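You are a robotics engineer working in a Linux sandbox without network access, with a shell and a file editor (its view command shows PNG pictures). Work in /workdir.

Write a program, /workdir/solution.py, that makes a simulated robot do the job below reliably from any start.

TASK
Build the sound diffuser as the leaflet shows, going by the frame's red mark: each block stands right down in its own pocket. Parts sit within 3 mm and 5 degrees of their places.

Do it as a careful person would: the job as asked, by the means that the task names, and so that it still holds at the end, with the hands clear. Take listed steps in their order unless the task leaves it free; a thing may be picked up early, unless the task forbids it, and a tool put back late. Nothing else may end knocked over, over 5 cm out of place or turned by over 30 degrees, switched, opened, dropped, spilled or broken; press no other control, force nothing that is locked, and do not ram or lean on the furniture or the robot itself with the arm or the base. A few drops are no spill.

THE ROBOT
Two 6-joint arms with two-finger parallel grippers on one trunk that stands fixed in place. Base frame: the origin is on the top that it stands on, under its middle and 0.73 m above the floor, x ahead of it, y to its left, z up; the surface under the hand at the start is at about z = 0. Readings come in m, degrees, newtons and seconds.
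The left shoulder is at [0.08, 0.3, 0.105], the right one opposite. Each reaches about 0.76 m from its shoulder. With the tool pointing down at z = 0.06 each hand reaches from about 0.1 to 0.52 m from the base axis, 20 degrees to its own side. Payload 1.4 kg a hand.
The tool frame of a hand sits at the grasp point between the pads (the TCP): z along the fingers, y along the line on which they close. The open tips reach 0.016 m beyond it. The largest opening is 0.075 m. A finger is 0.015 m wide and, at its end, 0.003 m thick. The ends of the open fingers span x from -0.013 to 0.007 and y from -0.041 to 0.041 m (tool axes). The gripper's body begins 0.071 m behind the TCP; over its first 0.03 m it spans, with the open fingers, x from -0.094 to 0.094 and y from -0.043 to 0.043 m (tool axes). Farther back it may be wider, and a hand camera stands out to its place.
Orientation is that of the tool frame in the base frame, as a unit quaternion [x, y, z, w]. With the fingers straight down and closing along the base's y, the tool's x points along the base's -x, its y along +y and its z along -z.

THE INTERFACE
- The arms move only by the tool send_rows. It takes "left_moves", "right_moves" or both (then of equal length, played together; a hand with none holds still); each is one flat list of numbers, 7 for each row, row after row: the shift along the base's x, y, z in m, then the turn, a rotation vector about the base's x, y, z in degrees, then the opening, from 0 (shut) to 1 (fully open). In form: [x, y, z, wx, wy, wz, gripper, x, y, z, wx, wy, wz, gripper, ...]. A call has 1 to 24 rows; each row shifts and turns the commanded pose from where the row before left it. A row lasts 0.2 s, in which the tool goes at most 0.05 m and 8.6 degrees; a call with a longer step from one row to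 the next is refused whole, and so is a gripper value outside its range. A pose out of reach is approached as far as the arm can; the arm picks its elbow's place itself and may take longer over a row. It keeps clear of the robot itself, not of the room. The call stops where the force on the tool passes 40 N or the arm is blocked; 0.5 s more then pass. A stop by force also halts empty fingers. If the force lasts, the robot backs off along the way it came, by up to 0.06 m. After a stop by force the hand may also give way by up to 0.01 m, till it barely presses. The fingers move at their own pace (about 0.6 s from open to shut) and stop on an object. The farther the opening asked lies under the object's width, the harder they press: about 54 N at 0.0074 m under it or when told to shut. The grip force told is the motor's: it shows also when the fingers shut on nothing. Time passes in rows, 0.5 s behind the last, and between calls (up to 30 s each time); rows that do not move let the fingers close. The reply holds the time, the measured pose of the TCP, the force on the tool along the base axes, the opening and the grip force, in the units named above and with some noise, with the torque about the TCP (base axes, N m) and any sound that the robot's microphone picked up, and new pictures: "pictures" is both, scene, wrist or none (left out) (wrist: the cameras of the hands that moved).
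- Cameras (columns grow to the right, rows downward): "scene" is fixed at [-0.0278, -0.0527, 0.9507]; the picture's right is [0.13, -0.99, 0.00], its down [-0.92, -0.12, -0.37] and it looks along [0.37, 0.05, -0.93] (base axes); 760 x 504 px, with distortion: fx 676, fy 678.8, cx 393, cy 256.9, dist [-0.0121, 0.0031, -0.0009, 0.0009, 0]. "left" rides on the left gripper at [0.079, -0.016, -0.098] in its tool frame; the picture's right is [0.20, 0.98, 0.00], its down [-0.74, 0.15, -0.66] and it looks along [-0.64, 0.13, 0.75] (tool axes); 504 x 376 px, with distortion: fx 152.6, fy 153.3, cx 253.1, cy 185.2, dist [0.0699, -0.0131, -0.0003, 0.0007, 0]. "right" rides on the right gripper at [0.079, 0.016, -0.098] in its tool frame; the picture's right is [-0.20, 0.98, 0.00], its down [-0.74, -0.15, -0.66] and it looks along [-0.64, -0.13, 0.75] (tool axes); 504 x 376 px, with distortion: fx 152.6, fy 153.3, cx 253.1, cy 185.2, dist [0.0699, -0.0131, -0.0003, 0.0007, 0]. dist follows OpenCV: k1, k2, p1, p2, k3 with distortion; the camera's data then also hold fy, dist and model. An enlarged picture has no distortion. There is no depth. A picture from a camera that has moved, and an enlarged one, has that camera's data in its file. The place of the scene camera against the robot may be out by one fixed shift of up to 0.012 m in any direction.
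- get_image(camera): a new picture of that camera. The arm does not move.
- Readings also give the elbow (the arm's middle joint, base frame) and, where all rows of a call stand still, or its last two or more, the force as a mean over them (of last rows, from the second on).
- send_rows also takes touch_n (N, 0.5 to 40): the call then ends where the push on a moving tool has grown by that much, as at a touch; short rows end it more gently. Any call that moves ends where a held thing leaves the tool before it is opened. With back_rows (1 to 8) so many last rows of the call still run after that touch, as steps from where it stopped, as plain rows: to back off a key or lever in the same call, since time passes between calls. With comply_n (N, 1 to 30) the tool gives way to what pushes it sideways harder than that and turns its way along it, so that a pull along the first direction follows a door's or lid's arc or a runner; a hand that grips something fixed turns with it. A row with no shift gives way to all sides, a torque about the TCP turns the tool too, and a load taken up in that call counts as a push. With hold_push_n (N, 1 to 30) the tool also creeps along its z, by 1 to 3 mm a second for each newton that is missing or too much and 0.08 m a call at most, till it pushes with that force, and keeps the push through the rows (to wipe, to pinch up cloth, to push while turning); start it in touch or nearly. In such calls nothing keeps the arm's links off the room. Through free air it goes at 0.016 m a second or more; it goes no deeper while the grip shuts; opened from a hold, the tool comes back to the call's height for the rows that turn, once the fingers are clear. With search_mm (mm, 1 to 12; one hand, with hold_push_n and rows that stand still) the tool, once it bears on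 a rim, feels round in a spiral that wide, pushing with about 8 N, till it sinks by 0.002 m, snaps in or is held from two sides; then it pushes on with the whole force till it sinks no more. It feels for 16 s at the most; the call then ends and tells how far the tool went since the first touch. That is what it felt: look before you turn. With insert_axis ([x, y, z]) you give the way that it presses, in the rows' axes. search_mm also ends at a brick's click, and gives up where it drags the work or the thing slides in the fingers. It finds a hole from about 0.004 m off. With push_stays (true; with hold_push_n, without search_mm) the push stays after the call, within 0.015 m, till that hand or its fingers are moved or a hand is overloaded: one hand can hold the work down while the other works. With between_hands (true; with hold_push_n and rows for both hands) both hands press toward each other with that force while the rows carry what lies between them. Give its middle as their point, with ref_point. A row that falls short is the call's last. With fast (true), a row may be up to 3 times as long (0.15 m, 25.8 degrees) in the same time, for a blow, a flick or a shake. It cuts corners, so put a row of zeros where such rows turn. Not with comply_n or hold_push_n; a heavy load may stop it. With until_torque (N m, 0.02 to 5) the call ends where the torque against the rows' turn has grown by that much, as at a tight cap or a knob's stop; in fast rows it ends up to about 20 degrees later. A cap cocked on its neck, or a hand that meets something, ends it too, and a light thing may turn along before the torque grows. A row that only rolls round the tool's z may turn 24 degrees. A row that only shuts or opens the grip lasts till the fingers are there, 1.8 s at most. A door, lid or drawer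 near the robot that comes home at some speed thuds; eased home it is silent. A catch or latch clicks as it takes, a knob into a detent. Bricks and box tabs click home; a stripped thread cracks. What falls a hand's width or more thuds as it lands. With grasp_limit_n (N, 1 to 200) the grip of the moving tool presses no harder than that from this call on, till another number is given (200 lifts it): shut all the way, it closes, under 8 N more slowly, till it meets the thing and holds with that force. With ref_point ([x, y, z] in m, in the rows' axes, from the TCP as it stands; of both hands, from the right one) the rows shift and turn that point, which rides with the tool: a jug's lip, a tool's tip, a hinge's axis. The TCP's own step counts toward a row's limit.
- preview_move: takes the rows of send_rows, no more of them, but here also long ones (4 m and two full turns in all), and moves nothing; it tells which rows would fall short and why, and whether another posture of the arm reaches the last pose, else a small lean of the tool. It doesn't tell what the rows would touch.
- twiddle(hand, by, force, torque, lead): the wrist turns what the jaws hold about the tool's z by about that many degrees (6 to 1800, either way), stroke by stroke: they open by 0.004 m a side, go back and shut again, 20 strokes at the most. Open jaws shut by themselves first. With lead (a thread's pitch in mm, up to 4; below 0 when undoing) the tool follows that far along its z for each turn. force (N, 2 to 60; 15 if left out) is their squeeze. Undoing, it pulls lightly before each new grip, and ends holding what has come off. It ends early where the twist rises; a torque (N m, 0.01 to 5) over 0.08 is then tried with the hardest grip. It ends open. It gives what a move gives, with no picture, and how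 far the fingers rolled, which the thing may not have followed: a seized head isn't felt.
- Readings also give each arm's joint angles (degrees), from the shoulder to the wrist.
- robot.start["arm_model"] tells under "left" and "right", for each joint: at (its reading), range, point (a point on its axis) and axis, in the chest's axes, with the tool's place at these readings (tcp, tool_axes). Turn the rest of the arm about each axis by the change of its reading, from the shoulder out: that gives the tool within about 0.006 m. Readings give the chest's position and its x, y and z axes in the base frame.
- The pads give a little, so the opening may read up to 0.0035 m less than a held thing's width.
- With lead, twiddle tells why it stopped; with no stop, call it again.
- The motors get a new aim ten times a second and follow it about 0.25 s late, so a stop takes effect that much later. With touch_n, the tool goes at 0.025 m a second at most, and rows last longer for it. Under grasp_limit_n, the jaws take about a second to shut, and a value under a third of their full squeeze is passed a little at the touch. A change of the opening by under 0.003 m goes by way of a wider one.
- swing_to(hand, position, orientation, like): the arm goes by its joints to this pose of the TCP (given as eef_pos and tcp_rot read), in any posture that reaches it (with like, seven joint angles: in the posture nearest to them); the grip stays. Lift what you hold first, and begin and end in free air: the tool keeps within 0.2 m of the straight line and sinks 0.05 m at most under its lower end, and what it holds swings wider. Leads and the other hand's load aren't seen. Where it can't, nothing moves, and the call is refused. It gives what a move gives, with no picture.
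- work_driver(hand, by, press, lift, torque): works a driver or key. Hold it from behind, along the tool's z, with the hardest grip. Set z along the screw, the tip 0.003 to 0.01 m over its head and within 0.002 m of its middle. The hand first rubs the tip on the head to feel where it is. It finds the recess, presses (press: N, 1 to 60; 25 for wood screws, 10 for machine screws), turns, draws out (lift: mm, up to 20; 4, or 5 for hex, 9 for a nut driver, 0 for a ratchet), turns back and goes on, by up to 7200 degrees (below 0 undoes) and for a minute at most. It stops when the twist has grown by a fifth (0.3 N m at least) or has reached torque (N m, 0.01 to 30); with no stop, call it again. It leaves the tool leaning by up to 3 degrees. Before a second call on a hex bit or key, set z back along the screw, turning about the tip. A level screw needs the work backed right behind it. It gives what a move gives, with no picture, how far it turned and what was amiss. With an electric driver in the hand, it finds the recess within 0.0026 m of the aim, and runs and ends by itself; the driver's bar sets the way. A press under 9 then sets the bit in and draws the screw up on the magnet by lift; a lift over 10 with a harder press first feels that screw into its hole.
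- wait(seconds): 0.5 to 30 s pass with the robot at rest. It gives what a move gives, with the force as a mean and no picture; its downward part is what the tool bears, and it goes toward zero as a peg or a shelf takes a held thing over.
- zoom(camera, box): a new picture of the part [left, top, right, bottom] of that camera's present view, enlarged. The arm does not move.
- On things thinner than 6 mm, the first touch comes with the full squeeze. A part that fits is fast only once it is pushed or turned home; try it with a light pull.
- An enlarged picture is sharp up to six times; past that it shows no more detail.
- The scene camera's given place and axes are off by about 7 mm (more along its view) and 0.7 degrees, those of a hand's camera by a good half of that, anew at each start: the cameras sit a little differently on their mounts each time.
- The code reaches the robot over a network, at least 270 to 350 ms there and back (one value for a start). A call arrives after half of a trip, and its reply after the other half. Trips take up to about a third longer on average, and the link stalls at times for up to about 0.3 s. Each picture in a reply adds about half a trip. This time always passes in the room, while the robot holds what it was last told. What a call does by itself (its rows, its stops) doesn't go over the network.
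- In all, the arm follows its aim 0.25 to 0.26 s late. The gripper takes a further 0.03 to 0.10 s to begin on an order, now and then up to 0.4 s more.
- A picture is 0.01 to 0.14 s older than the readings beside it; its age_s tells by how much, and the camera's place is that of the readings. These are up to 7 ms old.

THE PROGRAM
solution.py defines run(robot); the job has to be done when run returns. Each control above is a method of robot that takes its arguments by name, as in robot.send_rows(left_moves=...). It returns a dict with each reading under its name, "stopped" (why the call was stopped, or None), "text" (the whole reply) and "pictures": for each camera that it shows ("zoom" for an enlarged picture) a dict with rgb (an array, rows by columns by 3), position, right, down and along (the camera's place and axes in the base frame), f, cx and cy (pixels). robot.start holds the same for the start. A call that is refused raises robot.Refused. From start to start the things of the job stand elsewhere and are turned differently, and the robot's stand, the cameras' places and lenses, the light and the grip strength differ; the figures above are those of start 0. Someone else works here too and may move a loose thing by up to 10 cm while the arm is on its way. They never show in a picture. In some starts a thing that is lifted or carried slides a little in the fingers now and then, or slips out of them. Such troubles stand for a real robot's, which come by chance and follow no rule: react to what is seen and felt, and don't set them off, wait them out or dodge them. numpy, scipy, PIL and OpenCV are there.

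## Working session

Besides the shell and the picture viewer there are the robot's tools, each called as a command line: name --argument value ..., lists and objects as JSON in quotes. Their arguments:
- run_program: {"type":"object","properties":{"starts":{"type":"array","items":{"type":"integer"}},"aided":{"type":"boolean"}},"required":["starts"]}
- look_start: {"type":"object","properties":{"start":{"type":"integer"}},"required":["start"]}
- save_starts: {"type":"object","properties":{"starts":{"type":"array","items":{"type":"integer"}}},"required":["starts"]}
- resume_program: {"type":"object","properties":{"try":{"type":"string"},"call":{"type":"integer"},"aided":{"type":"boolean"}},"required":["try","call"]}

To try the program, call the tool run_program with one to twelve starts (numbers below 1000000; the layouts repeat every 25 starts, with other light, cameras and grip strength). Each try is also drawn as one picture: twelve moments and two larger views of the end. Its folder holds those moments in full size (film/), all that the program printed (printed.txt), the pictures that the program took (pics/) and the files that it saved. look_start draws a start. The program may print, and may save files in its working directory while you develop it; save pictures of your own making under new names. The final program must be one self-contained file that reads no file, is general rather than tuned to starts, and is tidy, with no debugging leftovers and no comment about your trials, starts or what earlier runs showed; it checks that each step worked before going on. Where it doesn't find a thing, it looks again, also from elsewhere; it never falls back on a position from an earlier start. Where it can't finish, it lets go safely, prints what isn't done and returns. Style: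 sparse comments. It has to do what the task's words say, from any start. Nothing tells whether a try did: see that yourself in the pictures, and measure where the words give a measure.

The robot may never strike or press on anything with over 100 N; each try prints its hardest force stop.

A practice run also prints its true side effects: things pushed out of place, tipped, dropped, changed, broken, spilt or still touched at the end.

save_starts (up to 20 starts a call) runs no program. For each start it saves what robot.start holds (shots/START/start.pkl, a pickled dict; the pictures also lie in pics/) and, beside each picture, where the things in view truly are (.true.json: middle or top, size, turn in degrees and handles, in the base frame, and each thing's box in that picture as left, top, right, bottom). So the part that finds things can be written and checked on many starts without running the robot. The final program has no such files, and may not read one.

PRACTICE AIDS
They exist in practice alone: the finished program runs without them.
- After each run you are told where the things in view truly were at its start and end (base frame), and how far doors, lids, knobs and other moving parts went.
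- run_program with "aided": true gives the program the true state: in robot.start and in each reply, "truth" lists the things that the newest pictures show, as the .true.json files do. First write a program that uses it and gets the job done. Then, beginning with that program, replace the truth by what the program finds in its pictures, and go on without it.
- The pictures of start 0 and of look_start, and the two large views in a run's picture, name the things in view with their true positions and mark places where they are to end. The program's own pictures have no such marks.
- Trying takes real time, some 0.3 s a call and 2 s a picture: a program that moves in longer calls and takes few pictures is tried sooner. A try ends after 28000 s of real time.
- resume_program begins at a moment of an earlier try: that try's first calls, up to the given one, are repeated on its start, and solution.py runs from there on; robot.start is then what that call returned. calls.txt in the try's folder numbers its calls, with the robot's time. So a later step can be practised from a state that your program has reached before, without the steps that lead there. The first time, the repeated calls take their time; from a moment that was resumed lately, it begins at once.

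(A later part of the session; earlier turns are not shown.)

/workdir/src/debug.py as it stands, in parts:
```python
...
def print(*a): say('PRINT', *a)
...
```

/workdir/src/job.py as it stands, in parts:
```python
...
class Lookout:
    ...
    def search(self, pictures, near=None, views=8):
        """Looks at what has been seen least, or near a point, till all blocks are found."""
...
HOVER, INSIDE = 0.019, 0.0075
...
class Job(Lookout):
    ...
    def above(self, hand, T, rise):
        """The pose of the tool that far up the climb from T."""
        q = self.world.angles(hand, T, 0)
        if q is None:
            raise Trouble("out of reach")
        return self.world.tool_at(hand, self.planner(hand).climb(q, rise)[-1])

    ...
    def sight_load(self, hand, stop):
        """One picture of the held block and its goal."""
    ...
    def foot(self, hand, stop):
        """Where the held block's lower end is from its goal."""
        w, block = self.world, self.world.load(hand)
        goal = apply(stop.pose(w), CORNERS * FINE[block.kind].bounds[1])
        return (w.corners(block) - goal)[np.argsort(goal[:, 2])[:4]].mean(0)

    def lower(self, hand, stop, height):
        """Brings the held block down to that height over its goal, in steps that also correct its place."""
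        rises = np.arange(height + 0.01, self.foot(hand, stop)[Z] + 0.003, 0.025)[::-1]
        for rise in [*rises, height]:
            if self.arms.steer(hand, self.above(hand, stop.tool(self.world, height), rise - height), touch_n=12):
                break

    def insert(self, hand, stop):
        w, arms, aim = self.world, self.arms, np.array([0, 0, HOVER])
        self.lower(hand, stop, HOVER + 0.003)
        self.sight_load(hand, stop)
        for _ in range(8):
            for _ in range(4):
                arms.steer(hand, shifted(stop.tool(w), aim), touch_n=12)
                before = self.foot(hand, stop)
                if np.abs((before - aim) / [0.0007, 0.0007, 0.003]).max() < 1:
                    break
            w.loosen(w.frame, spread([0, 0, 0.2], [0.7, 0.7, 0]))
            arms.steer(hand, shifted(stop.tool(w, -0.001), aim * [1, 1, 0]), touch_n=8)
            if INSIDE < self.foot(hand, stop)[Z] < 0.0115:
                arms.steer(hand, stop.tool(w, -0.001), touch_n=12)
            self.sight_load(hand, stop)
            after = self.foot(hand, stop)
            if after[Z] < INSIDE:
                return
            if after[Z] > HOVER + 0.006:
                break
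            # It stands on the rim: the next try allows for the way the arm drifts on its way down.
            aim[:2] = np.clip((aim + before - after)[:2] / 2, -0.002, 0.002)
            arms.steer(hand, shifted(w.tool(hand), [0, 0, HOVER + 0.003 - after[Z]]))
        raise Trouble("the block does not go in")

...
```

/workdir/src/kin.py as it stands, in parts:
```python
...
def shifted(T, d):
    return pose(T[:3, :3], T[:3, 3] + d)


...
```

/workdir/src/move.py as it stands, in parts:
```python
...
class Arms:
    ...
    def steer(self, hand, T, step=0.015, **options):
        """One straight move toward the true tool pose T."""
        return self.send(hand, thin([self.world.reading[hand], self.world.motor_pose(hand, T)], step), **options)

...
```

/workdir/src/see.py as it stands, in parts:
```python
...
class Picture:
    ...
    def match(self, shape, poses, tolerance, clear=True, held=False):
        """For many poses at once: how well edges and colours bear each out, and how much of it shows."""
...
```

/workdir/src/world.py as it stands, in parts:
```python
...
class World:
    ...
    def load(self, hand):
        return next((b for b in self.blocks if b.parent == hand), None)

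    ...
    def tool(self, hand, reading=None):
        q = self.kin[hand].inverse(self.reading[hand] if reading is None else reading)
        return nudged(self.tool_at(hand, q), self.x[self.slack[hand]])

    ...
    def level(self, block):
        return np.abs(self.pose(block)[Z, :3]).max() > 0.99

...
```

```bash
cd /workdir && grep -n -i "force" runs/025_start8013/log.txt | cut -c1-260; n=$(grep -n -i "force" runs/025_start8013/log.txt | head -1 | cut -d: -f1); sed -n "$((n-16)),$((n+10))p" runs/025_start8013/log.txt | cut -c1-250; echo ======; n=$(grep -n "does not go in" runs/025_start10016/log.txt | head -1 | cut -d: -f1); sed -n "$((n-75)),$((n+3))p" runs/025_start10016/log.txt | grep -v " look \| see frame" | cut -c1-230
```

```text
253:  #158 t292 l 2 {'touch_n': 12} stopped in row 1 (left hand): the force on the tool passed its limit at 40 N (the readings are from after the  tcp [280.0, 125.0, 50.0] miss [1.2, -1.5, -0.3] F [-0.3, -0.8, 1.2] gap 0.0409 foot [1.54, -1.68, -1.35] tilt [-0
  #148 t280 l 3 {'touch_n': 8} TOUCH tcp [282.0, 126.0, 64.0] miss [0.0, 0.8, 13.1] F [-1.1, 1.1, -0.1] gap 0.0409 foot [1.95, -0.86, 12.16] tilt [0.1, 0.2] yaw 0.1
  #149 look l f 370 drift [-0.0, 0.7, -0.2]
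      see b0 True 0.73/0.63 0.75/0.65 0.75/0.65 [0.0, -0.0, -0.0] [-0.0, 0.0, -0.0]
      see frame True 0.56/0.80 0.57/0.83 [-0.1, 0.0, 0.4] [-0.3, 0.0, 0.4]
    => foot [2.51, -0.49, 11.73] tilt [0.4, 0.4] yaw -0.3 held [-2.4, 0.1, 19.2]
  #150 t282 l 2   tcp [283.0, 126.0, 71.0] miss [0.5, -0.9, -2.6] F [-0.2, 0.8, -1.1] gap 0.0409 foot [2.85, -1.25, 19.41] tilt [0.7, 0.2] yaw -0.4
  #151 t283 l 2 {'touch_n': 12}  tcp [282.0, 125.0, 72.0] miss [1.1, -0.8, 1.6] F [0.8, 0.2, 0.0] gap 0.0409 foot [2.18, -1.78, 20.63] tilt [-0.2, -0.0] yaw -0.5
  #152 t284 l 2 {'touch_n': 12}  tcp [280.0, 126.0, 70.0] miss [-0.4, 0.3, -0.4] F [0.7, 0.1, 0.4] gap 0.0409 foot [0.47, -0.65, 18.66] tilt [0.3, -0.1] yaw 0.1
  #153 t286 l 3 {'touch_n': 8} TOUCH tcp [279.0, 127.0, 64.0] miss [-1.4, 1.0, 13.4] F [1.1, 0.5, -0.2] gap 0.0409 foot [-0.41, -0.3, 12.32] tilt [-0.1, 0.0] yaw 0.2
  #154 look l f 375 drift [-0.5, 0.8, -0.2]
      see b0 True 0.74/0.63 0.79/0.62 0.79/0.62 [-0.0, 0.0, 0.0] [-0.0, 0.0, -0.0]
      see frame True 0.63/0.81 0.63/0.81 [-0.5, -0.5, 0.5] [-0.2, -0.1, 0.0]
    => foot [-0.23, 1.06, 12.03] tilt [0.1, -0.0] yaw 0.3 held [-2.4, 0.1, 19.1]
  #155 t288 l 2   tcp [280.0, 126.0, 70.0] miss [0.4, -1.6, -3.9] F [0.3, -0.1, -1.1] gap 0.0409 foot [0.17, -0.43, 18.09] tilt [0.3, -0.1] yaw 0.2
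  #156 t289 l 2 {'touch_n': 12}  tcp [280.0, 125.0, 71.0] miss [-0.5, 0.0, 0.9] F [-0.9, 0.0, -1.8] gap 0.0409 foot [0.35, -1.24, 19.93] tilt [-0.0, -0.2] yaw 0.1
  #157 t291 l 3 {'touch_n': 8}  tcp [281.0, 125.0, 61.0] miss [0.9, -0.2, 11.1] F [1.2, 0.0, 5.4] gap 0.0409 foot [2.03, -1.85, 10.02] tilt [-0.5, 0.3] yaw 0.1
  #158 t292 l 2 {'touch_n': 12} stopped in row 1 (left hand): the force on the tool passed its limit at 40 N (the readings are from after the  tcp [280.0, 125.0, 50.0] miss [1.2, -1.5, -0.3] F [-0.3, -0.8, 1.2] gap 0.0409 foot [1.54, -1.68, -1.35] ti
  #159 look l f 388 drift [-0.3, 0.7, -0.2]
      see b0 True 0.72/0.61 0.83/0.64 [-0.3, 0.0, -0.0] [-0.2, -0.4, 1.7]
      see frame True 0.71/0.85 0.70/0.85 [-0.0, -0.1, -0.2] [-0.3, 0.1, -0.0]
    => foot [0.67, -1.52, -1.13] tilt [-1.3, 0.7] yaw 1.2 held [-2.4, -0.2, 19.2]
  #160 t295 l 3   tcp [281.0, 124.0, 50.0] miss [1.6, -1.8, 0.4] F [0.9, -0.3, -0.6] gap 0.049 foot [2.55, -3.28, -0.79] tilt [-1.6, 0.9] yaw 1.2
  #161 t297 l 7   tcp [280.0, 125.0, 98.0] miss [-1.0, 1.3, -2.8] F [0.6, 0.3, -0.4] gap 0.049 
  #162 look l f 316 drift [-0.3, 0.9, 0.1]
      see frame True 0.64/0.77 0.67/0.75 [-0.2, -0.5, 1.1] [-0.5, 0.0, -0.2]
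      see b3 True 0.76/0.56 [-0.0, 0.3, 0.1] [-0.1, -0.1, 0.5]
SEATED b0 True [0.0, 0.3, -0.3] [0.1, -0.0]
======
    => foot [-0.62, -0.64, 37.74] tilt [0.5, 0.9] yaw -0.4 held [0.5, -0.1, 17.1]
  #157 t292 r 2 {'touch_n': 12}  tcp [338.0, -137.0, 82.0] miss [-0.7, 1.4, 1.5] F [0.7, 0.1, 0.9] gap 0.041 foot [-0.79, 1.33, 33.52] tilt [0.3, 0.2] yaw 0.0
  #158 t293 r 2 {'touch_n': 12}  tcp [339.0, -140.0, 72.0] miss [0.5, -1.0, 1.0] F [0.0, 0.1, -0.7] gap 0.041 foot [0.66, -1.09, 22.9] tilt [-0.6, 0.1] yaw -0.2
      see b2 True 0.69/0.87 0.76/0.87 0.77/0.87 [0.5, 1.0, -0.4] [0.6, -0.3, 0.9]
    => foot [1.6, -0.94, 22.34] tilt [-1.1, -0.6] yaw 0.8 held [-0.1, -0.8, 17.9]
  #160 t295 r 2 {'touch_n': 12}  tcp [336.0, -139.0, 67.0] miss [-1.7, 0.2, -1.7] F [-1.1, 0.2, -0.5] gap 0.041 foot [-1.83, 0.42, 17.41] tilt [0.2, -0.2] yaw 0.4
  #161 t296 r 2 {'touch_n': 12}  tcp [337.0, -139.0, 68.0] miss [-0.6, 0.1, -0.3] F [-0.9, -1.0, -0.8] gap 0.041 foot [-0.76, 0.13, 18.79] tilt [0.3, -0.1] yaw 0.0
  #162 t297 r 2 {'touch_n': 12}  tcp [339.0, -139.0, 68.0] miss [0.5, 0.2, 0.1] F [-0.2, -0.8, 0.2] gap 0.041 foot [0.34, 0.12, 19.19] tilt [0.3, -0.1] yaw 0.0
  #163 t299 r 3 {'touch_n': 8} TOUCH tcp [337.0, -139.0, 63.0] miss [-0.5, 0.4, 14.5] F [0.2, 0.0, -0.3] gap 0.041 foot [-0.64, 0.56, 13.64] tilt [0.1, -0.1] yaw -0.3
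      see b2 True 0.69/0.83 0.75/0.83 0.74/0.83 [-0.1, 0.0, 0.0] [0.1, 0.0, 0.2]
    => foot [0.51, -1.08, 13.45] tilt [-0.1, -0.3] yaw -0.1 held [-0.1, -0.7, 17.8]
  #165 t302 r 2   tcp [338.0, -140.0, 68.0] miss [-0.3, 1.1, -2.9] F [-0.2, -0.8, -0.7] gap 0.041 foot [0.24, -0.1, 19.11] tilt [0.2, -0.2] yaw -0.1
  #166 t303 r 2 {'touch_n': 12}  tcp [338.0, -139.0, 69.0] miss [0.3, -0.4, 0.3] F [0.0, -0.1, 0.2] gap 0.041 foot [0.03, 0.27, 19.54] tilt [0.2, -0.3] yaw 0.0
  #167 t305 r 3 {'touch_n': 8} TOUCH tcp [338.0, -139.0, 61.0] miss [0.1, 0.4, 12.8] F [-0.1, 0.2, 0.5] gap 0.041 foot [0.12, 0.96, 11.87] tilt [-0.4, -0.1] yaw -0.1
      see b2 True 0.65/0.85 0.67/0.83 0.70/0.83 [-0.0, 0.0, -0.0] [0.0, -0.0, 0.1]
    => foot [0.85, 0.89, 11.61] tilt [-0.6, -0.2] yaw 0.2 held [-0.1, -0.7, 17.7]
  #169 t307 r 2   tcp [336.0, -138.0, 67.0] miss [-2.1, 0.2, -3.7] F [-0.2, -0.6, -2.0] gap 0.041 foot [-1.46, 1.1, 18.32] tilt [-0.1, 0.2] yaw 0.2
  #170 t308 r 2 {'touch_n': 12}  tcp [338.0, -140.0, 70.0] miss [0.3, -0.6, 1.8] F [-2.0, -0.5, -1.3] gap 0.041 foot [-0.12, -0.83, 20.83] tilt [-0.1, 0.2] yaw 0.0
  #171 t309 r 2 {'touch_n': 12}  tcp [339.0, -140.0, 70.0] miss [1.3, -0.8, 1.6] F [-3.4, 0.0, -0.5] gap 0.041 foot [1.04, -1.02, 20.61] tilt [-0.5, 0.1] yaw 0.0
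  #172 t310 r 2 {'touch_n': 12}  tcp [338.0, -139.0, 69.0] miss [0.4, 0.4, 0.7] F [0.5, -0.5, 0.0] gap 0.041 foot [0.1, 0.32, 19.78] tilt [-0.2, -0.1] yaw 0.1
  #173 t312 r 3 {'touch_n': 8} TOUCH tcp [337.0, -138.0, 61.0] miss [0.1, 1.1, 13.0] F [2.7, 0.7, 1.1] gap 0.041 foot [-0.43, 1.24, 12.27] tilt [0.2, -0.4] yaw 0.1
      see b2 True 0.68/0.86 0.71/0.86 0.68/0.84 [-0.0, -0.0, -0.0] [-0.1, -0.1, 0.0]
    => foot [0.04, 1.12, 11.51] tilt [0.0, -0.4] yaw 0.3 held [-0.1, -0.6, 17.6]
  #175 t314 r 2   tcp [335.0, -139.0, 67.0] miss [-3.2, -0.7, -4.1] F [-0.3, -0.5, -1.6] gap 0.041 foot [-3.59, 0.62, 17.99] tilt [0.8, -0.2] yaw 0.3
  #176 t315 r 2 {'touch_n': 12}  tcp [338.0, -139.0, 68.0] miss [0.7, 0.6, 0.4] F [-0.5, -0.2, -0.2] gap 0.041 foot [0.59, -0.11, 19.36] tilt [-0.1, 0.3] yaw -0.2
  #177 t316 r 2 {'touch_n': 12}  tcp [338.0, -140.0, 68.0] miss [0.7, -0.2, 0.2] F [-0.3, -0.9, -0.4] gap 0.041 foot [0.43, -0.78, 19.23] tilt [0.1, 0.1] yaw -0.3
  #178 t318 r 3 {'touch_n': 8} TOUCH tcp [339.0, -138.0, 61.0] miss [1.1, 1.3, 13.2] F [-1.1, -0.1, -0.4] gap 0.041 foot [1.05, 1.21, 12.43] tilt [-0.1, -0.7] yaw -0.1
      see b2 True 0.74/0.84 0.71/0.84 0.76/0.84 [-0.0, -0.0, 0.0] [-0.0, -0.0, 0.0]
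    => foot [1.64, 0.55, 12.29] tilt [-0.4, -0.8] yaw -0.1 held [-0.1, -0.6, 17.6]
  #180 t320 r 2   tcp [339.0, -139.0, 67.0] miss [-0.7, -0.1, -3.4] F [-0.7, 0.5, -2.1] gap 0.041 foot [0.65, 0.27, 18.6] tilt [0.1, -0.3] yaw -0.0
  #181 t322 r 2 {'touch_n': 12}  tcp [338.0, -139.0, 69.0] miss [1.0, 0.8, 1.1] F [1.7, 0.5, -0.3] gap 0.041 foot [0.43, -0.16, 20.11] tilt [-0.2, -0.1] yaw 0.3
  #182 t323 r 2 {'touch_n': 12}  tcp [338.0, -141.0, 69.0] miss [0.8, -0.8, 1.1] F [1.2, 0.1, 0.0] gap 0.041 foot [0.12, -1.92, 20.04] tilt [-0.1, 0.3] yaw -0.3
  #183 t324 r 2 {'touch_n': 12}  tcp [336.0, -141.0, 68.0] miss [-1.0, -0.8, 0.3] F [2.8, 0.7, 0.0] gap 0.041 foot [-1.67, -1.69, 19.26] tilt [-0.3, 0.2] yaw 0.2
  #184 t325 r 2 {'touch_n': 12}  tcp [336.0, -141.0, 68.0] miss [-0.8, -0.7, 0.3] F [-1.0, -0.4, -0.2] gap 0.041 foot [-1.53, -1.31, 19.38] tilt [-0.0, -0.3] yaw -0.0
  #185 t326 r 3 {'touch_n': 8} TOUCH tcp [336.0, -140.0, 63.0] miss [-1.4, -0.0, 15.2] F [-0.9, -0.2, 0.0] gap 0.041 foot [-2.07, -0.5, 14.36] tilt [-0.0, -0.4] yaw -0.4
      see b2 True 0.71/0.84 0.73/0.84 0.74/0.84 [-0.0, 0.0, 0.0] [0.0, 0.0, 0.1]
    => foot [-1.12, -1.85, 14.02] tilt [-0.2, -0.4] yaw -0.5 held [-0.1, -0.6, 17.5]
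  #187 t329 r 2   tcp [336.0, -141.0, 68.0] miss [-0.4, 0.7, -3.1] F [-1.7, -0.7, -0.4] gap 0.041 foot [-1.83, -1.35, 18.96] tilt [0.4, -0.1] yaw -0.2
  #188 t330 r 2 {'touch_n': 12}  tcp [338.0, -140.0, 69.0] miss [0.7, -0.2, 1.1] F [-2.1, -1.2, -0.2] gap 0.041 foot [0.0, -0.39, 20.26] tilt [0.3, -0.2] yaw -0.2
  #189 t332 r 3 {'touch_n': 8} TOUCH tcp [338.0, -139.0, 61.0] miss [0.4, 0.9, 13.0] F [-1.0, -0.9, 0.5] gap 0.041 foot [-0.13, 0.98, 12.17] tilt [-0.0, -0.5] yaw 0.3
      see b2 True 0.65/0.83 0.70/0.82 0.70/0.82 [-0.0, -0.0, 0.0] [0.0, 0.0, 0.0]
    => foot [0.5, 0.9, 11.82] tilt [-0.2, -0.6] yaw 0.2 held [-0.1, -0.6, 17.4]
  #191 t335 r 2   tcp [338.0, -139.0, 67.0] miss [-0.7, -0.2, -4.0] F [-0.2, 0.4, -1.5] gap 0.041 foot [-0.44, 0.61, 18.08] tilt [0.3, -0.4] yaw 0.1
  #192 t336 r 2 {'touch_n': 12}  tcp [338.0, -140.0, 70.0] miss [0.9, 0.3, 2.3] F [3.2, -0.3, 0.3] gap 0.041 foot [0.56, -0.73, 21.24] tilt [-0.5, 0.3] yaw 0.1
  #193 t337 r 2 {'touch_n': 12}  tcp [338.0, -140.0, 69.0] miss [0.5, 0.1, 1.1] F [-0.8, -0.2, -1.0] gap 0.041 foot [0.03, -0.74, 20.12] tilt [-0.2, 0.0] yaw -0.0
  #194 t339 r 3 {'touch_n': 8} TOUCH tcp [336.0, -140.0, 62.0] miss [-1.3, -0.2, 14.5] F [-0.4, -0.2, -0.9] gap 0.041 foot [-2.01, -0.76, 13.56] tilt [0.2, 0.0] yaw -0.2
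      see b2 True 0.66/0.86 0.67/0.86 0.66/0.85 [0.0, -0.0, -0.0] [-0.0, -0.0, 0.0]
    => foot [-1.46, -1.58, 13.34] tilt [0.0, 0.0] yaw -0.3 held [-0.1, -0.6, 17.4]
  #196 t341 r 2   tcp [336.0, -140.0, 68.0] miss [-0.2, 0.5, -2.6] F [-0.2, 0.0, -0.6] gap 0.041 foot [-1.79, -1.16, 19.43] tilt [0.3, 0.1] yaw -0.2
  #197 t342 r 2 {'touch_n': 12}  tcp [339.0, -140.0, 69.0] miss [0.8, -0.5, 1.2] F [1.6, 0.4, 0.3] gap 0.041 foot [1.25, -0.55, 20.22] tilt [-0.1, -0.0] yaw -0.2
  #198 t343 r 2 {'touch_n': 12}  tcp [339.0, -139.0, 69.0] miss [1.0, 0.5, 0.8] F [0.0, -0.6, -0.2] gap 0.041 foot [1.58, 0.33, 19.77] tilt [-0.2, 0.1] yaw 0.2
  #199 t344 r 2 {'touch_n': 12}  tcp [338.0, -139.0, 67.0] miss [-0.6, 0.4, -1.1] F [0.7, 0.5, -0.2] gap 0.041 foot [-0.14, 0.34, 17.89] tilt [-0.0, 0.1] yaw 0.3
  #200 t346 r 3 {'touch_n': 8} TOUCH tcp [336.0, -140.0, 62.0] miss [-2.2, -0.8, 14.6] F [-0.4, -0.1, -0.2] gap 0.041 foot [-2.0, -0.58, 13.71] tilt [0.2, 0.2] yaw 0.1
      see b2 True 0.64/0.87 0.70/0.86 0.70/0.86 [-0.0, -0.0, -0.0] [-0.0, -0.0, 0.0]
    => foot [-1.21, -1.4, 13.35] tilt [-0.0, 0.1] yaw 0.1 held [-0.1, -0.6, 17.3]
  #202 t348 r 2   tcp [337.0, -140.0, 67.0] miss [0.6, 1.1, -3.6] F [0.4, 0.2, -1.5] gap 0.041 foot [-0.5, -0.51, 18.33] tilt [0.1, 0.2] yaw -0.1
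!! Trouble in place the block does not go in
PRINT short block: the block does not go in
PLACE [110.0, -27.0, 15.0] q [70.0, 8.0, 118.0, 58.0, -28.0, -105.0] cost 0.0
  #204 t353 r 17   tcp [119.0, -28.0, 58.0] miss [0.6, 1.3, 3.5] F [0.3, -0.4, -0.6] gap 0.041 
```

```bash
cd /workdir && n=$(grep -n "do not get down" runs/025_start9015/log.txt | head -1 | cut -d: -f1); sed -n "$((n-14)),$((n+2))p" runs/025_start9015/log.txt | cut -c1-230; echo =====; n=$(grep -n "not where it was put" runs/025_start11017/log.txt | head -1 | cut -d: -f1); sed -n "$((n-12)),$((n+16))p" runs/025_start11017/log.txt | cut -c1-230
```

```text
  #86 look r f 367 drift [-0.5, -0.2, 0.2]
      see frame True 0.67/0.93 0.66/0.93 [0.3, -0.5, 1.7] [0.2, -0.4, -0.1]
SEATED b0 True [-0.3, 0.1, -0.4] [0.1, 0.0]
PICK left b1 [459.0, 284.0, 15.0] lean 0 q [-1.0, 42.0, 69.0, 75.0, 0.0, -7.0] cost 0.9 cpu 28
  #89 t210 r 22   tcp [306.0, -359.0, 270.0] miss [1.5, 2.8, 2.5] F [-0.2, -0.1, 0.0] gap 0.0488 
  #90 t212 l 9   tcp [457.0, 285.0, 100.0] miss [2.3, 1.3, 6.1] F [2.3, 0.8, 2.0] gap 0.055 
  #91 look l f 306 drift [-1.4, 0.0, -2.4]
      see frame None [-0.0, 0.0, 0.0] [-0.0, 0.0, 0.0]
  #92 t214 l 4   tcp [454.0, 284.0, 64.0] miss [-0.8, -0.1, 0.2] F [0.8, -0.1, 0.6] gap 0.055 
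  #93 look l f 653 drift [0.5, -0.2, 0.2]
      see frame None [-0.0, 0.0, 0.0] [0.0, -0.0, 0.0]
  #94 t217 l 3 {'touch_n': 12} TOUCH tcp [453.0, 283.0, 61.0] miss [-1.6, -0.2, 17.7] F [2.9, 0.0, 1.2] gap 0.055 
  #95 t218 l 6   tcp [453.0, 284.0, 97.0] miss [0.4, 0.8, -4.0] F [2.8, -0.3, 1.0] gap 0.055 
FORGET b1 [459.0, 284.0, 14.0]
!! Trouble in pick the fingers do not get down to the block
PRINT short block: the fingers do not get down to the block
  #96 t220 l 3   tcp [453.0, 284.0, 97.0] miss [0.0, -0.4, -0.2] F [1.9, -1.0, 0.4] gap 0.055 
=====
  #234 t411 r 2 {'touch_n': 12}  tcp [378.0, 1.0, 112.0] miss [-2.2, 2.1, 3.2] F [-4.4, -4.5, 8.7] gap 0.0413 foot [-2.41, 2.85, 22.13] tilt [0.2, -0.6] yaw 0.2
  #235 t413 r 3 {'touch_n': 8} TOUCH tcp [383.0, 19.0, 89.0] miss [2.2, 20.4, 2.3] F [-0.2, -0.5, 0.1] gap 0.0413 foot [2.15, -20.47, 0.46] tilt [0.0, -4.6] yaw 0.5
  #236 look r f 294 drift [-1.0, -0.7, -0.4]
      see b11 True 0.16/0.40 0.66/0.63 0.56/0.66 [-0.1, -12.1, 4.0] [-25.6, -0.2, 0.2]
      see frame True 0.64/0.94 0.65/0.94 [0.5, 0.5, 0.1] [-0.2, 0.0, 0.0]
    => foot [0.33, -3.38, 6.87] tilt [-0.2, 20.4] yaw 1.0 held [9.1, -0.2, 24.8]
  #237 t416 r 3   tcp [381.0, 21.0, 87.0] miss [0.3, 1.1, -2.0] F [0.0, 0.0, 0.6] gap 0.0492 foot [0.65, -2.55, 4.98] tilt [-0.2, 20.6] yaw 1.0
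  #238 t418 r 7   tcp [382.0, 22.0, 139.0] miss [0.8, 0.9, 1.7] F [-1.1, -1.9, -0.1] gap 0.0492 
  #239 look r f 419 drift [-0.9, -0.9, 0.3]
      see b11 True 0.30/0.59 0.41/0.76 0.49/0.85 [1.5, 14.9, 8.5] [-16.6, -0.3, -2.7]
      see frame True 0.66/0.92 0.71/0.92 [0.2, 0.6, 0.7] [-0.1, -0.1, 0.0]
SEATED b11 False [1.1, 13.5, 8.2] [-0.2, 16.4]
!! Trouble in place the block is not where it was put
PRINT long block: the block is not where it was put
  #240 t421 r 3   tcp [382.0, 21.0, 138.0] miss [1.0, 1.0, -0.1] F [-1.5, -1.1, -1.4] gap 0.0554 
  #241 t423 r 7   tcp [392.0, 31.0, 186.0] miss [9.7, 9.5, -1.7] F [-1.2, -0.8, -1.3] gap 0.0554 
PICK left b11 [382.0, 20.0, 67.0] lean 10 q [-33.0, 25.0, 80.0, 57.0, 9.0, -34.0] cost 0.0 cpu 50
  #244 t429 r 20   tcp [277.0, -361.0, 259.0] miss [-9.2, -9.1, -0.7] F [1.1, -0.5, 1.1] gap 0.0554 
  #245 t432 l 13   tcp [378.0, 31.0, 164.0] miss [1.6, 1.0, 2.1] F [0.2, -0.1, 1.1] gap 0.068 
  #246 look l f 361 drift [-0.3, 0.1, -0.1]
      see b11 True 0.71/0.89 0.73/0.87 [-0.5, -3.5, -4.8] [-4.6, 1.2, 3.5]
      see frame True 0.65/0.94 0.66/0.94 [-0.4, 0.6, 2.0] [-0.3, 0.2, -0.2]
SEATED b11 False [0.6, 9.8, 3.0] [-0.4, 20.3]
  #247 t435 l 4   tcp [374.0, 27.0, 122.0] miss [-1.5, -2.7, -3.5] F [1.1, -1.0, 0.0] gap 0.068 
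  #248 look l f 501 drift [0.3, 0.9, -0.2]
      see frame True 0.56/0.94 0.53/0.88 [-0.0, 0.2, -0.2] [0.1, 0.0, -0.1]
SEATED b11 False [0.7, 9.8, 2.8] [-0.5, 20.5]
  #249 t437 l 3 {'touch_n': 12}  tcp [376.0, 30.0, 106.0] miss [0.3, 0.8, 0.6] F [1.1, -0.8, 0.7] gap 0.068 
  #250 t438 l 2 {'touch_n': 12}  tcp [376.0, 30.0, 96.0] miss [-0.2, 0.7, -0.2] F [1.4, -0.1, 0.8] gap 0.068 
```

```bash
cd /workdir && n=$(grep -n "not where it was put" runs/025_start11017/log.txt | head -1 | cut -d: -f1); sed -n "$((n-42)),$((n-11))p" runs/025_start11017/log.txt | cut -c1-230; python3 - <<'EOF'
import re,glob
rows=[]
for f in sorted(glob.glob('/workdir/runs/02[1-5]_start*/log.txt')):
    L=open(f).read().split('\n')
    for a,b in zip(L,L[1:]):
        if "'touch_n': 8" in a and "'touch_n': 12" in b:
            g=lambda s:re.search(r'foot \[(.*?)\]',s)
            print(f.split('/')[-2],'TOUCH' in a,g(a) and g(a)[1],'->','TOUCH' in b,'force' in b,g(b) and g(b)[1])
EOF
```

```text
  #214 t382 r 7   tcp [234.0, 8.0, 119.0] miss [0.2, -0.6, -3.6] F [-1.2, 0.4, -1.2] gap 0.0492 
  #215 look r f 372 drift [-0.5, 0.2, 0.4]
      see frame True 0.74/0.84 0.76/0.86 [0.7, 0.0, 0.4] [0.0, -0.2, 0.0]
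SEATED b4 True [-0.4, 0.3, -0.1] [0.1, 0.0]
PICK right b11 [286.0, 106.0, 40.0] lean 10 q [63.0, 43.0, 52.0, 69.0, -2.0, -16.0] cost 0.0 cpu 47
  #218 t388 r 14   tcp [289.0, 110.0, 139.0] miss [5.0, 9.5, 2.7] F [0.5, 1.0, -0.1] gap 0.0551 
  #219 look r f 389 drift [-1.1, -0.8, 0.3]
      see frame None [0.0, -0.0, 0.0] [-0.0, -0.0, 0.0]
  #220 t390 r 4   tcp [280.0, 92.0, 106.0] miss [-3.8, -8.1, -1.6] F [2.5, 5.8, 2.6] gap 0.0551 
  #221 look r f 671 drift [-0.7, -1.0, -0.5]
      see frame None [0.0, 0.0, 0.0] [-0.0, 0.0, 0.0]
  #222 t392 r 3 {'touch_n': 12}  tcp [286.0, 101.0, 90.0] miss [1.5, 0.7, 2.9] F [0.4, 1.6, 0.4] gap 0.0551 
  #223 t394 r 2 {'touch_n': 12}  tcp [285.0, 99.0, 72.0] miss [0.2, -0.8, -4.7] F [1.1, 1.1, 2.1] gap 0.0551 
  #224 t395 r 3   tcp [284.0, 99.0, 72.0] miss [-0.1, 0.0, -0.2] F [0.9, 0.2, 0.4] gap 0.0413 
PLACE (0, 0) q [46.0, 37.0, 59.0, 71.0, -7.0, -47.0] cost 0
  #225 t399 r 13   tcp [383.0, 4.0, 162.0] miss [6.0, 7.0, 3.6] F [-1.3, -1.9, -2.1] gap 0.0413 foot [7.25, 9.43, 71.55] tilt [-3.3, -3.7] yaw -0.3
  #226 look r f 300 drift [-0.8, -0.7, 0.3]
      see b11 True 0.83/0.86 [0.3, -0.0, 1.2] [0.3, 0.1, 0.2]
      see frame True 0.63/0.93 0.65/0.93 [0.4, -0.5, 1.4] [-0.4, 0.1, -0.1]
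    => foot [6.77, 9.68, 72.0] tilt [-3.4, -4.4] yaw 0.0 held [-1.8, -0.3, 31.7]
  #227 t401 r 2 {'touch_n': 12}  tcp [391.0, 10.0, 151.0] miss [11.7, 12.2, 1.3] F [3.3, 3.8, 0.2] gap 0.0413 foot [14.78, 16.01, 62.06] tilt [-3.4, -4.0] yaw 0.3
  #228 t404 r 4 {'touch_n': 12}  tcp [373.0, -11.0, 122.0] miss [-6.9, -9.9, -1.0] F [4.2, 4.8, 1.5] gap 0.0413 foot [-8.32, -13.09, 32.02] tilt [1.2, 2.6] yaw 0.3
  #229 t405 r 3 {'touch_n': 12}  tcp [375.0, -10.0, 118.0] miss [-5.1, -9.5, 5.0] F [2.4, 0.9, 3.1] gap 0.0413 foot [-6.26, -11.88, 27.82] tilt [0.9, 2.1] yaw -0.4
  #230 look r f 389 drift [-1.0, -0.9, 0.5]
      see b11 True 0.77/0.85 [0.0, -0.0, 0.1] [-0.0, -0.0, -0.1]
      see frame True 0.59/0.81 0.60/0.82 [-0.5, 1.7, -0.1] [0.2, 0.2, 0.2]
    => foot [-6.17, -14.74, 28.85] tilt [1.1, 2.3] yaw -0.6 held [-1.7, -0.4, 31.6]
  #231 t407 r 3 {'touch_n': 12}  tcp [376.0, -11.0, 117.0] miss [-4.0, -10.4, 8.0] F [1.8, -0.1, 7.2] gap 0.0413 foot [-4.49, -12.31, 27.62] tilt [0.4, 1.7] yaw -0.6
  #232 t409 r 2 {'touch_n': 12}  tcp [377.0, -10.0, 116.0] miss [-3.3, -9.4, 7.3] F [-0.9, -2.7, 8.1] gap 0.0413 foot [-3.39, -10.92, 26.73] tilt [0.1, 1.4] yaw -0.6
  #233 t410 r 2 {'touch_n': 12}  tcp [378.0, -3.0, 115.0] miss [-2.6, -2.6, 6.0] F [0.6, -0.6, 12.2] gap 0.0413 foot [-2.56, -2.95, 25.1] tilt [0.0, 0.3] yaw -0.2
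  #234 t411 r 2 {'touch_n': 12}  tcp [378.0, 1.0, 112.0] miss [-2.2, 2.1, 3.2] F [-4.4, -4.5, 8.7] gap 0.0413 foot [-2.41, 2.85, 22.13] tilt [0.2, -0.6] yaw 0.2
  #235 t413 r 3 {'touch_n': 8} TOUCH tcp [383.0, 19.0, 89.0] miss [2.2, 20.4, 2.3] F [-0.2, -0.5, 0.1] gap 0.0413 foot [2.15, -20.47, 0.46] tilt [0.0, -4.6] yaw 0.5
021_start113 True 0.52, -2.72, 10.07 -> False False 1.31, -1.67, 0.94
021_start80 True -1.0, -1.46, 11.33 -> False False 0.16, 0.63, -0.02
021_start80 False 0.27, 1.14, 10.68 -> False False 0.45, 0.74, -1.07
021_start83 False 0.22, -2.88, 9.91 -> False False -0.23, -2.35, -1.7
021_start92 True -0.13, -0.43, 10.21 -> False False -0.1, -0.12, 0.37
021_start92 False -0.02, -1.8, 7.78 -> False False 0.12, -1.71, -0.12
022_start101 True 0.32, 0.89, 10.37 -> False False 0.53, -0.45, 0.12
022_start102 True -0.37, 0.58, 9.23 -> False False 0.12, 0.8, 1.49
022_start103 True -1.35, 1.57, 10.62 -> False False -0.43, -0.63, 9.77
022_start109 True 0.96, -1.3, 11.16 -> False False 0.76, -0.4, 4.7
022_start109 True 0.7, -2.15, 10.06 -> False False -0.4, -1.12, 1.97
022_start112 True 1.18, 0.93, 9.3 -> False False 1.37, 0.37, 2.26
023_start104 True -0.58, -0.58, 10.21 -> False False 0.04, 0.02, 1.3
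023_start117 True 1.15, -0.23, 9.86 -> False False 1.57, -0.5, -0.18
023_start128 True -0.37, -0.23, 10.96 -> False False 0.17, 0.84, 8.64
023_start128 False -0.11, 0.48, 9.78 -> False False 0.49, -0.68, -1.2
023_start128 True 1.41, 0.53, 10.5 -> False False 1.4, 0.22, 0.4
023_start134 False 2.07, -1.18, 7.52 -> False False 1.19, -0.42, -0.96
023_start146 True 0.42, -0.17, 9.69 -> False False 0.99, 0.01, 1.22
023_start146 True 0.41, -0.31, 10.41 -> False False 1.19, -0.38, -1.16
023_start146 True -0.3, -0.28, 11.04 -> False False 0.3, -0.39, 10.57
023_start171 True -1.54, 0.0, 11.26 -> False False -0.99, 0.11, -1.0
024_start119 True 1.97, 0.67, 10.51 -> False False 1.61, -0.02, 1.68
024_start132 True -0.43, 0.69, 10.08 -> False False 1.12, 0.19, 8.56
024_start132 True 0.15, -0.09, 9.92 -> False False 0.67, -0.19, 0.83
024_start137 True 1.44, 0.9, 10.34 -> False False 1.0, -0.11, 1.19
024_start149 True 0.59, -1.34, 10.89 -> False False 0.43, -1.12, -0.38
024_start153 True 1.14, 0.51, 8.55 -> False False 0.7, -0.82, 0.43
024_start161 True -0.18, -0.18, 11.49 -> False False 0.02, 0.74, 9.88
024_start161 True 0.96, 0.04, 8.87 -> False False 0.78, -0.35, -1.64
024_start186 True -0.31, -0.47, 10.03 -> False False 1.57, 0.55, 4.97
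025_start1001 True -0.48, -0.23, 11.18 -> False False 0.8, 0.55, 9.52
025_start1001 True 0.03, 0.27, 10.69 -> False False 0.44, 0.49, 10.01
025_start1001 True 0.43, 0.43, 10.74 -> False False 1.87, 0.36, -1.28
025_start10016 True 1.59, 0.13, 10.67 -> False False 1.39, 0.85, 2.17
025_start12018 True 0.2, 0.5, 10.29 -> False False 0.11, 0.83, -0.49
025_start2004 False 1.17, 0.06, 8.92 -> False False 0.67, 0.42, -1.85
025_start3005 True 2.13, 0.85, 10.73 -> False False 2.06, -0.17, 2.65
025_start3005 True 0.25, -0.15, 10.39 -> False False 0.38, -0.95, 0.59
025_start4006 True 0.28, 0.13, 9.14 -> False False 1.12, -0.43, -0.43
025_start4006 True -0.44, 0.15, 8.42 -> False False -0.76, 0.45, 1.34
025_start5008 True -0.92, -1.01, 11.08 -> False False -0.68, -0.76, -0.88
025_start5008 True 0.75, -0.36, 8.6 -> False False 0.73, 0.3, 0.8
025_start7010 True -0.09, -0.02, 9.5 -> False False 0.73, 0.48, -1.21
025_start8013 True 0.74, -2.45, 10.93 -> False False 2.13, -2.67, 9.23
025_start8013 False 2.03, -1.85, 10.02 -> False True 1.54, -1.68, -1.35
025_start9015 False 0.71, 0.25, 9.76 -> False False 0.97, 0.02, -2.2
```

```bash
cd /workdir && python3 - <<'EOF'
import re,glob,numpy as np
E=[];bad=[]
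for f in sorted(glob.glob('/workdir/runs/02[1-5]_start*/log.txt')):
    L=open(f).read().split('\n'); kind=None; inpl=False; seq=[]
    for a in L+['PICK x b0']:
        m=re.match(r'PICK \w+ b(\d+)',a)
        if m:
            if seq: E.append((f.split('/')[-2],kind,seq))
            kind=int(m[1])//4; inpl=False; seq=[]
        if a.startswith('PLACE'): inpl='(' in a[:8]
        m=re.search(r'#(\d+).* F \[(.*?)\].*foot \[(.*?)\]',a)
        if inpl and m and 'touch_n' in a and "'touch_n': 8" not in a and 'gap 0.04' in a:
            p=np.array(eval(m[3])); F=eval(m[2]); seq.append((int(m[1]),*p,F[2],'TOUCH' in a))
print(len(E))
mx=np.array([max([max(abs(s[1]),abs(s[2])) for s in q if 16<s[3]<(20,34,59,84)[k]] or [0]) for _,k,q in E])
print(np.percentile(mx,[50,75,90,95,99]),[(mx>t).sum() for t in (3,4,5,7,10)])
for (n,k,q),m in zip(E,mx):
    if m>6 or any(s[5] or s[4]>6 for s in q): print(n,k,' '.join(f"({s[1]:.0f},{s[2]:.0f},{s[3]:.0f}{'T' if s[5] else ''}{' F%.0f'%s[4] if s[4]>4 else ''})" for s in q[:9]))
EOF
```

```text
910
[1.255  1.61   2.01   2.24   2.9373] [np.int64(9), np.int64(5), np.int64(5), np.int64(4), np.int64(1)]
021_start92 2 (7,8,62) (-9,-8,30) (-8,-5,21) (-1,-2,19) (-0,-1,19) (-0,-1,19) (1,1,22)
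022_start106 1 (5,5,64) (-7,-4,31) (-2,-2,22) (1,1,19) (0,0,19)
023_start117 2 (11,13,62) (-0,-3,31) (-8,-6,24) (-5,-5,18) (-5,-3,17) (-3,-4,19) (-1,-1,21) (0,1,19) (0,1,20)
023_start146 3 (0,-0,82) (0,-1,64) (1,-0,32) (1,1,16) (-0,0,20) (-0,-0,22) (0,0,16) (0,-0,11 F7) (-2,-2,17)
024_start161 0 (-2,-2,32) (0,-0,23) (-1,-0,18) (-1,-1,17) (0,-1,17) (0,1,10 F7) (0,-1,19) (-2,-1,18) (-1,-1,21)
025_start1001 0 (-0,-0,33) (-0,-1,21) (1,0,18) (-0,1,18) (0,1,20) (1,1,20) (1,1,10 F7) (1,0,16) (1,0,19)
025_start11017 2 (15,16,62) (-8,-13,32) (-6,-12,28) (-4,-12,28 F7) (-3,-11,27 F8) (-3,-3,25 F12) (-2,3,22 F9)
```

```bash
cd /workdir && python3 - <<'EOF'
def sub(p,*pairs):
    s=open(p).read()
    for a,b in pairs:
        assert s.count(a)==1,(p,a,s.count(a))
        s=s.replace(a,b)
    open(p,'w').write(s)
sub('src/job.py',('''        for rise in [*rises, height]:
            if self.arms.steer(hand, self.above(hand, stop.tool(self.world, height), rise - height), touch_n=12):
                break
''','''        for rise in [*rises, height]:
            for _ in range(4):
                if self.arms.steer(hand, self.above(hand, stop.tool(self.world, height), rise - height), touch_n=12):
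                    return
                if np.abs(self.foot(hand, stop)[:2]).max() < 0.004:
                    break
'''),
('''            arms.steer(hand, shifted(stop.tool(w, -0.001), aim * [1, 1, 0]), touch_n=8)
            if INSIDE < self.foot(hand, stop)[Z] < 0.0115:
                arms.steer(hand, stop.tool(w, -0.001), touch_n=12)
            self.sight_load(hand, stop)
            after = self.foot(hand, stop)
            if after[Z] < INSIDE:
                return
            if after[Z] > HOVER + 0.006:
                break
''','''            touched = arms.steer(hand, shifted(stop.tool(w, -0.001), aim * [1, 1, 0]), touch_n=8)
            if INSIDE < self.foot(hand, stop)[Z] < 0.0115:
                arms.steer(hand, stop.tool(w, -0.001 if touched else 0.004), touch_n=12)
            self.sight_load(hand, stop)
            after = self.foot(hand, stop)
            if after[Z] > HOVER + 0.006 or not w.level(w.load(hand)):
                break
            if after[Z] < INSIDE:
                return
'''))
EOF
./build.sh
```

```text
2127 solution.py
```

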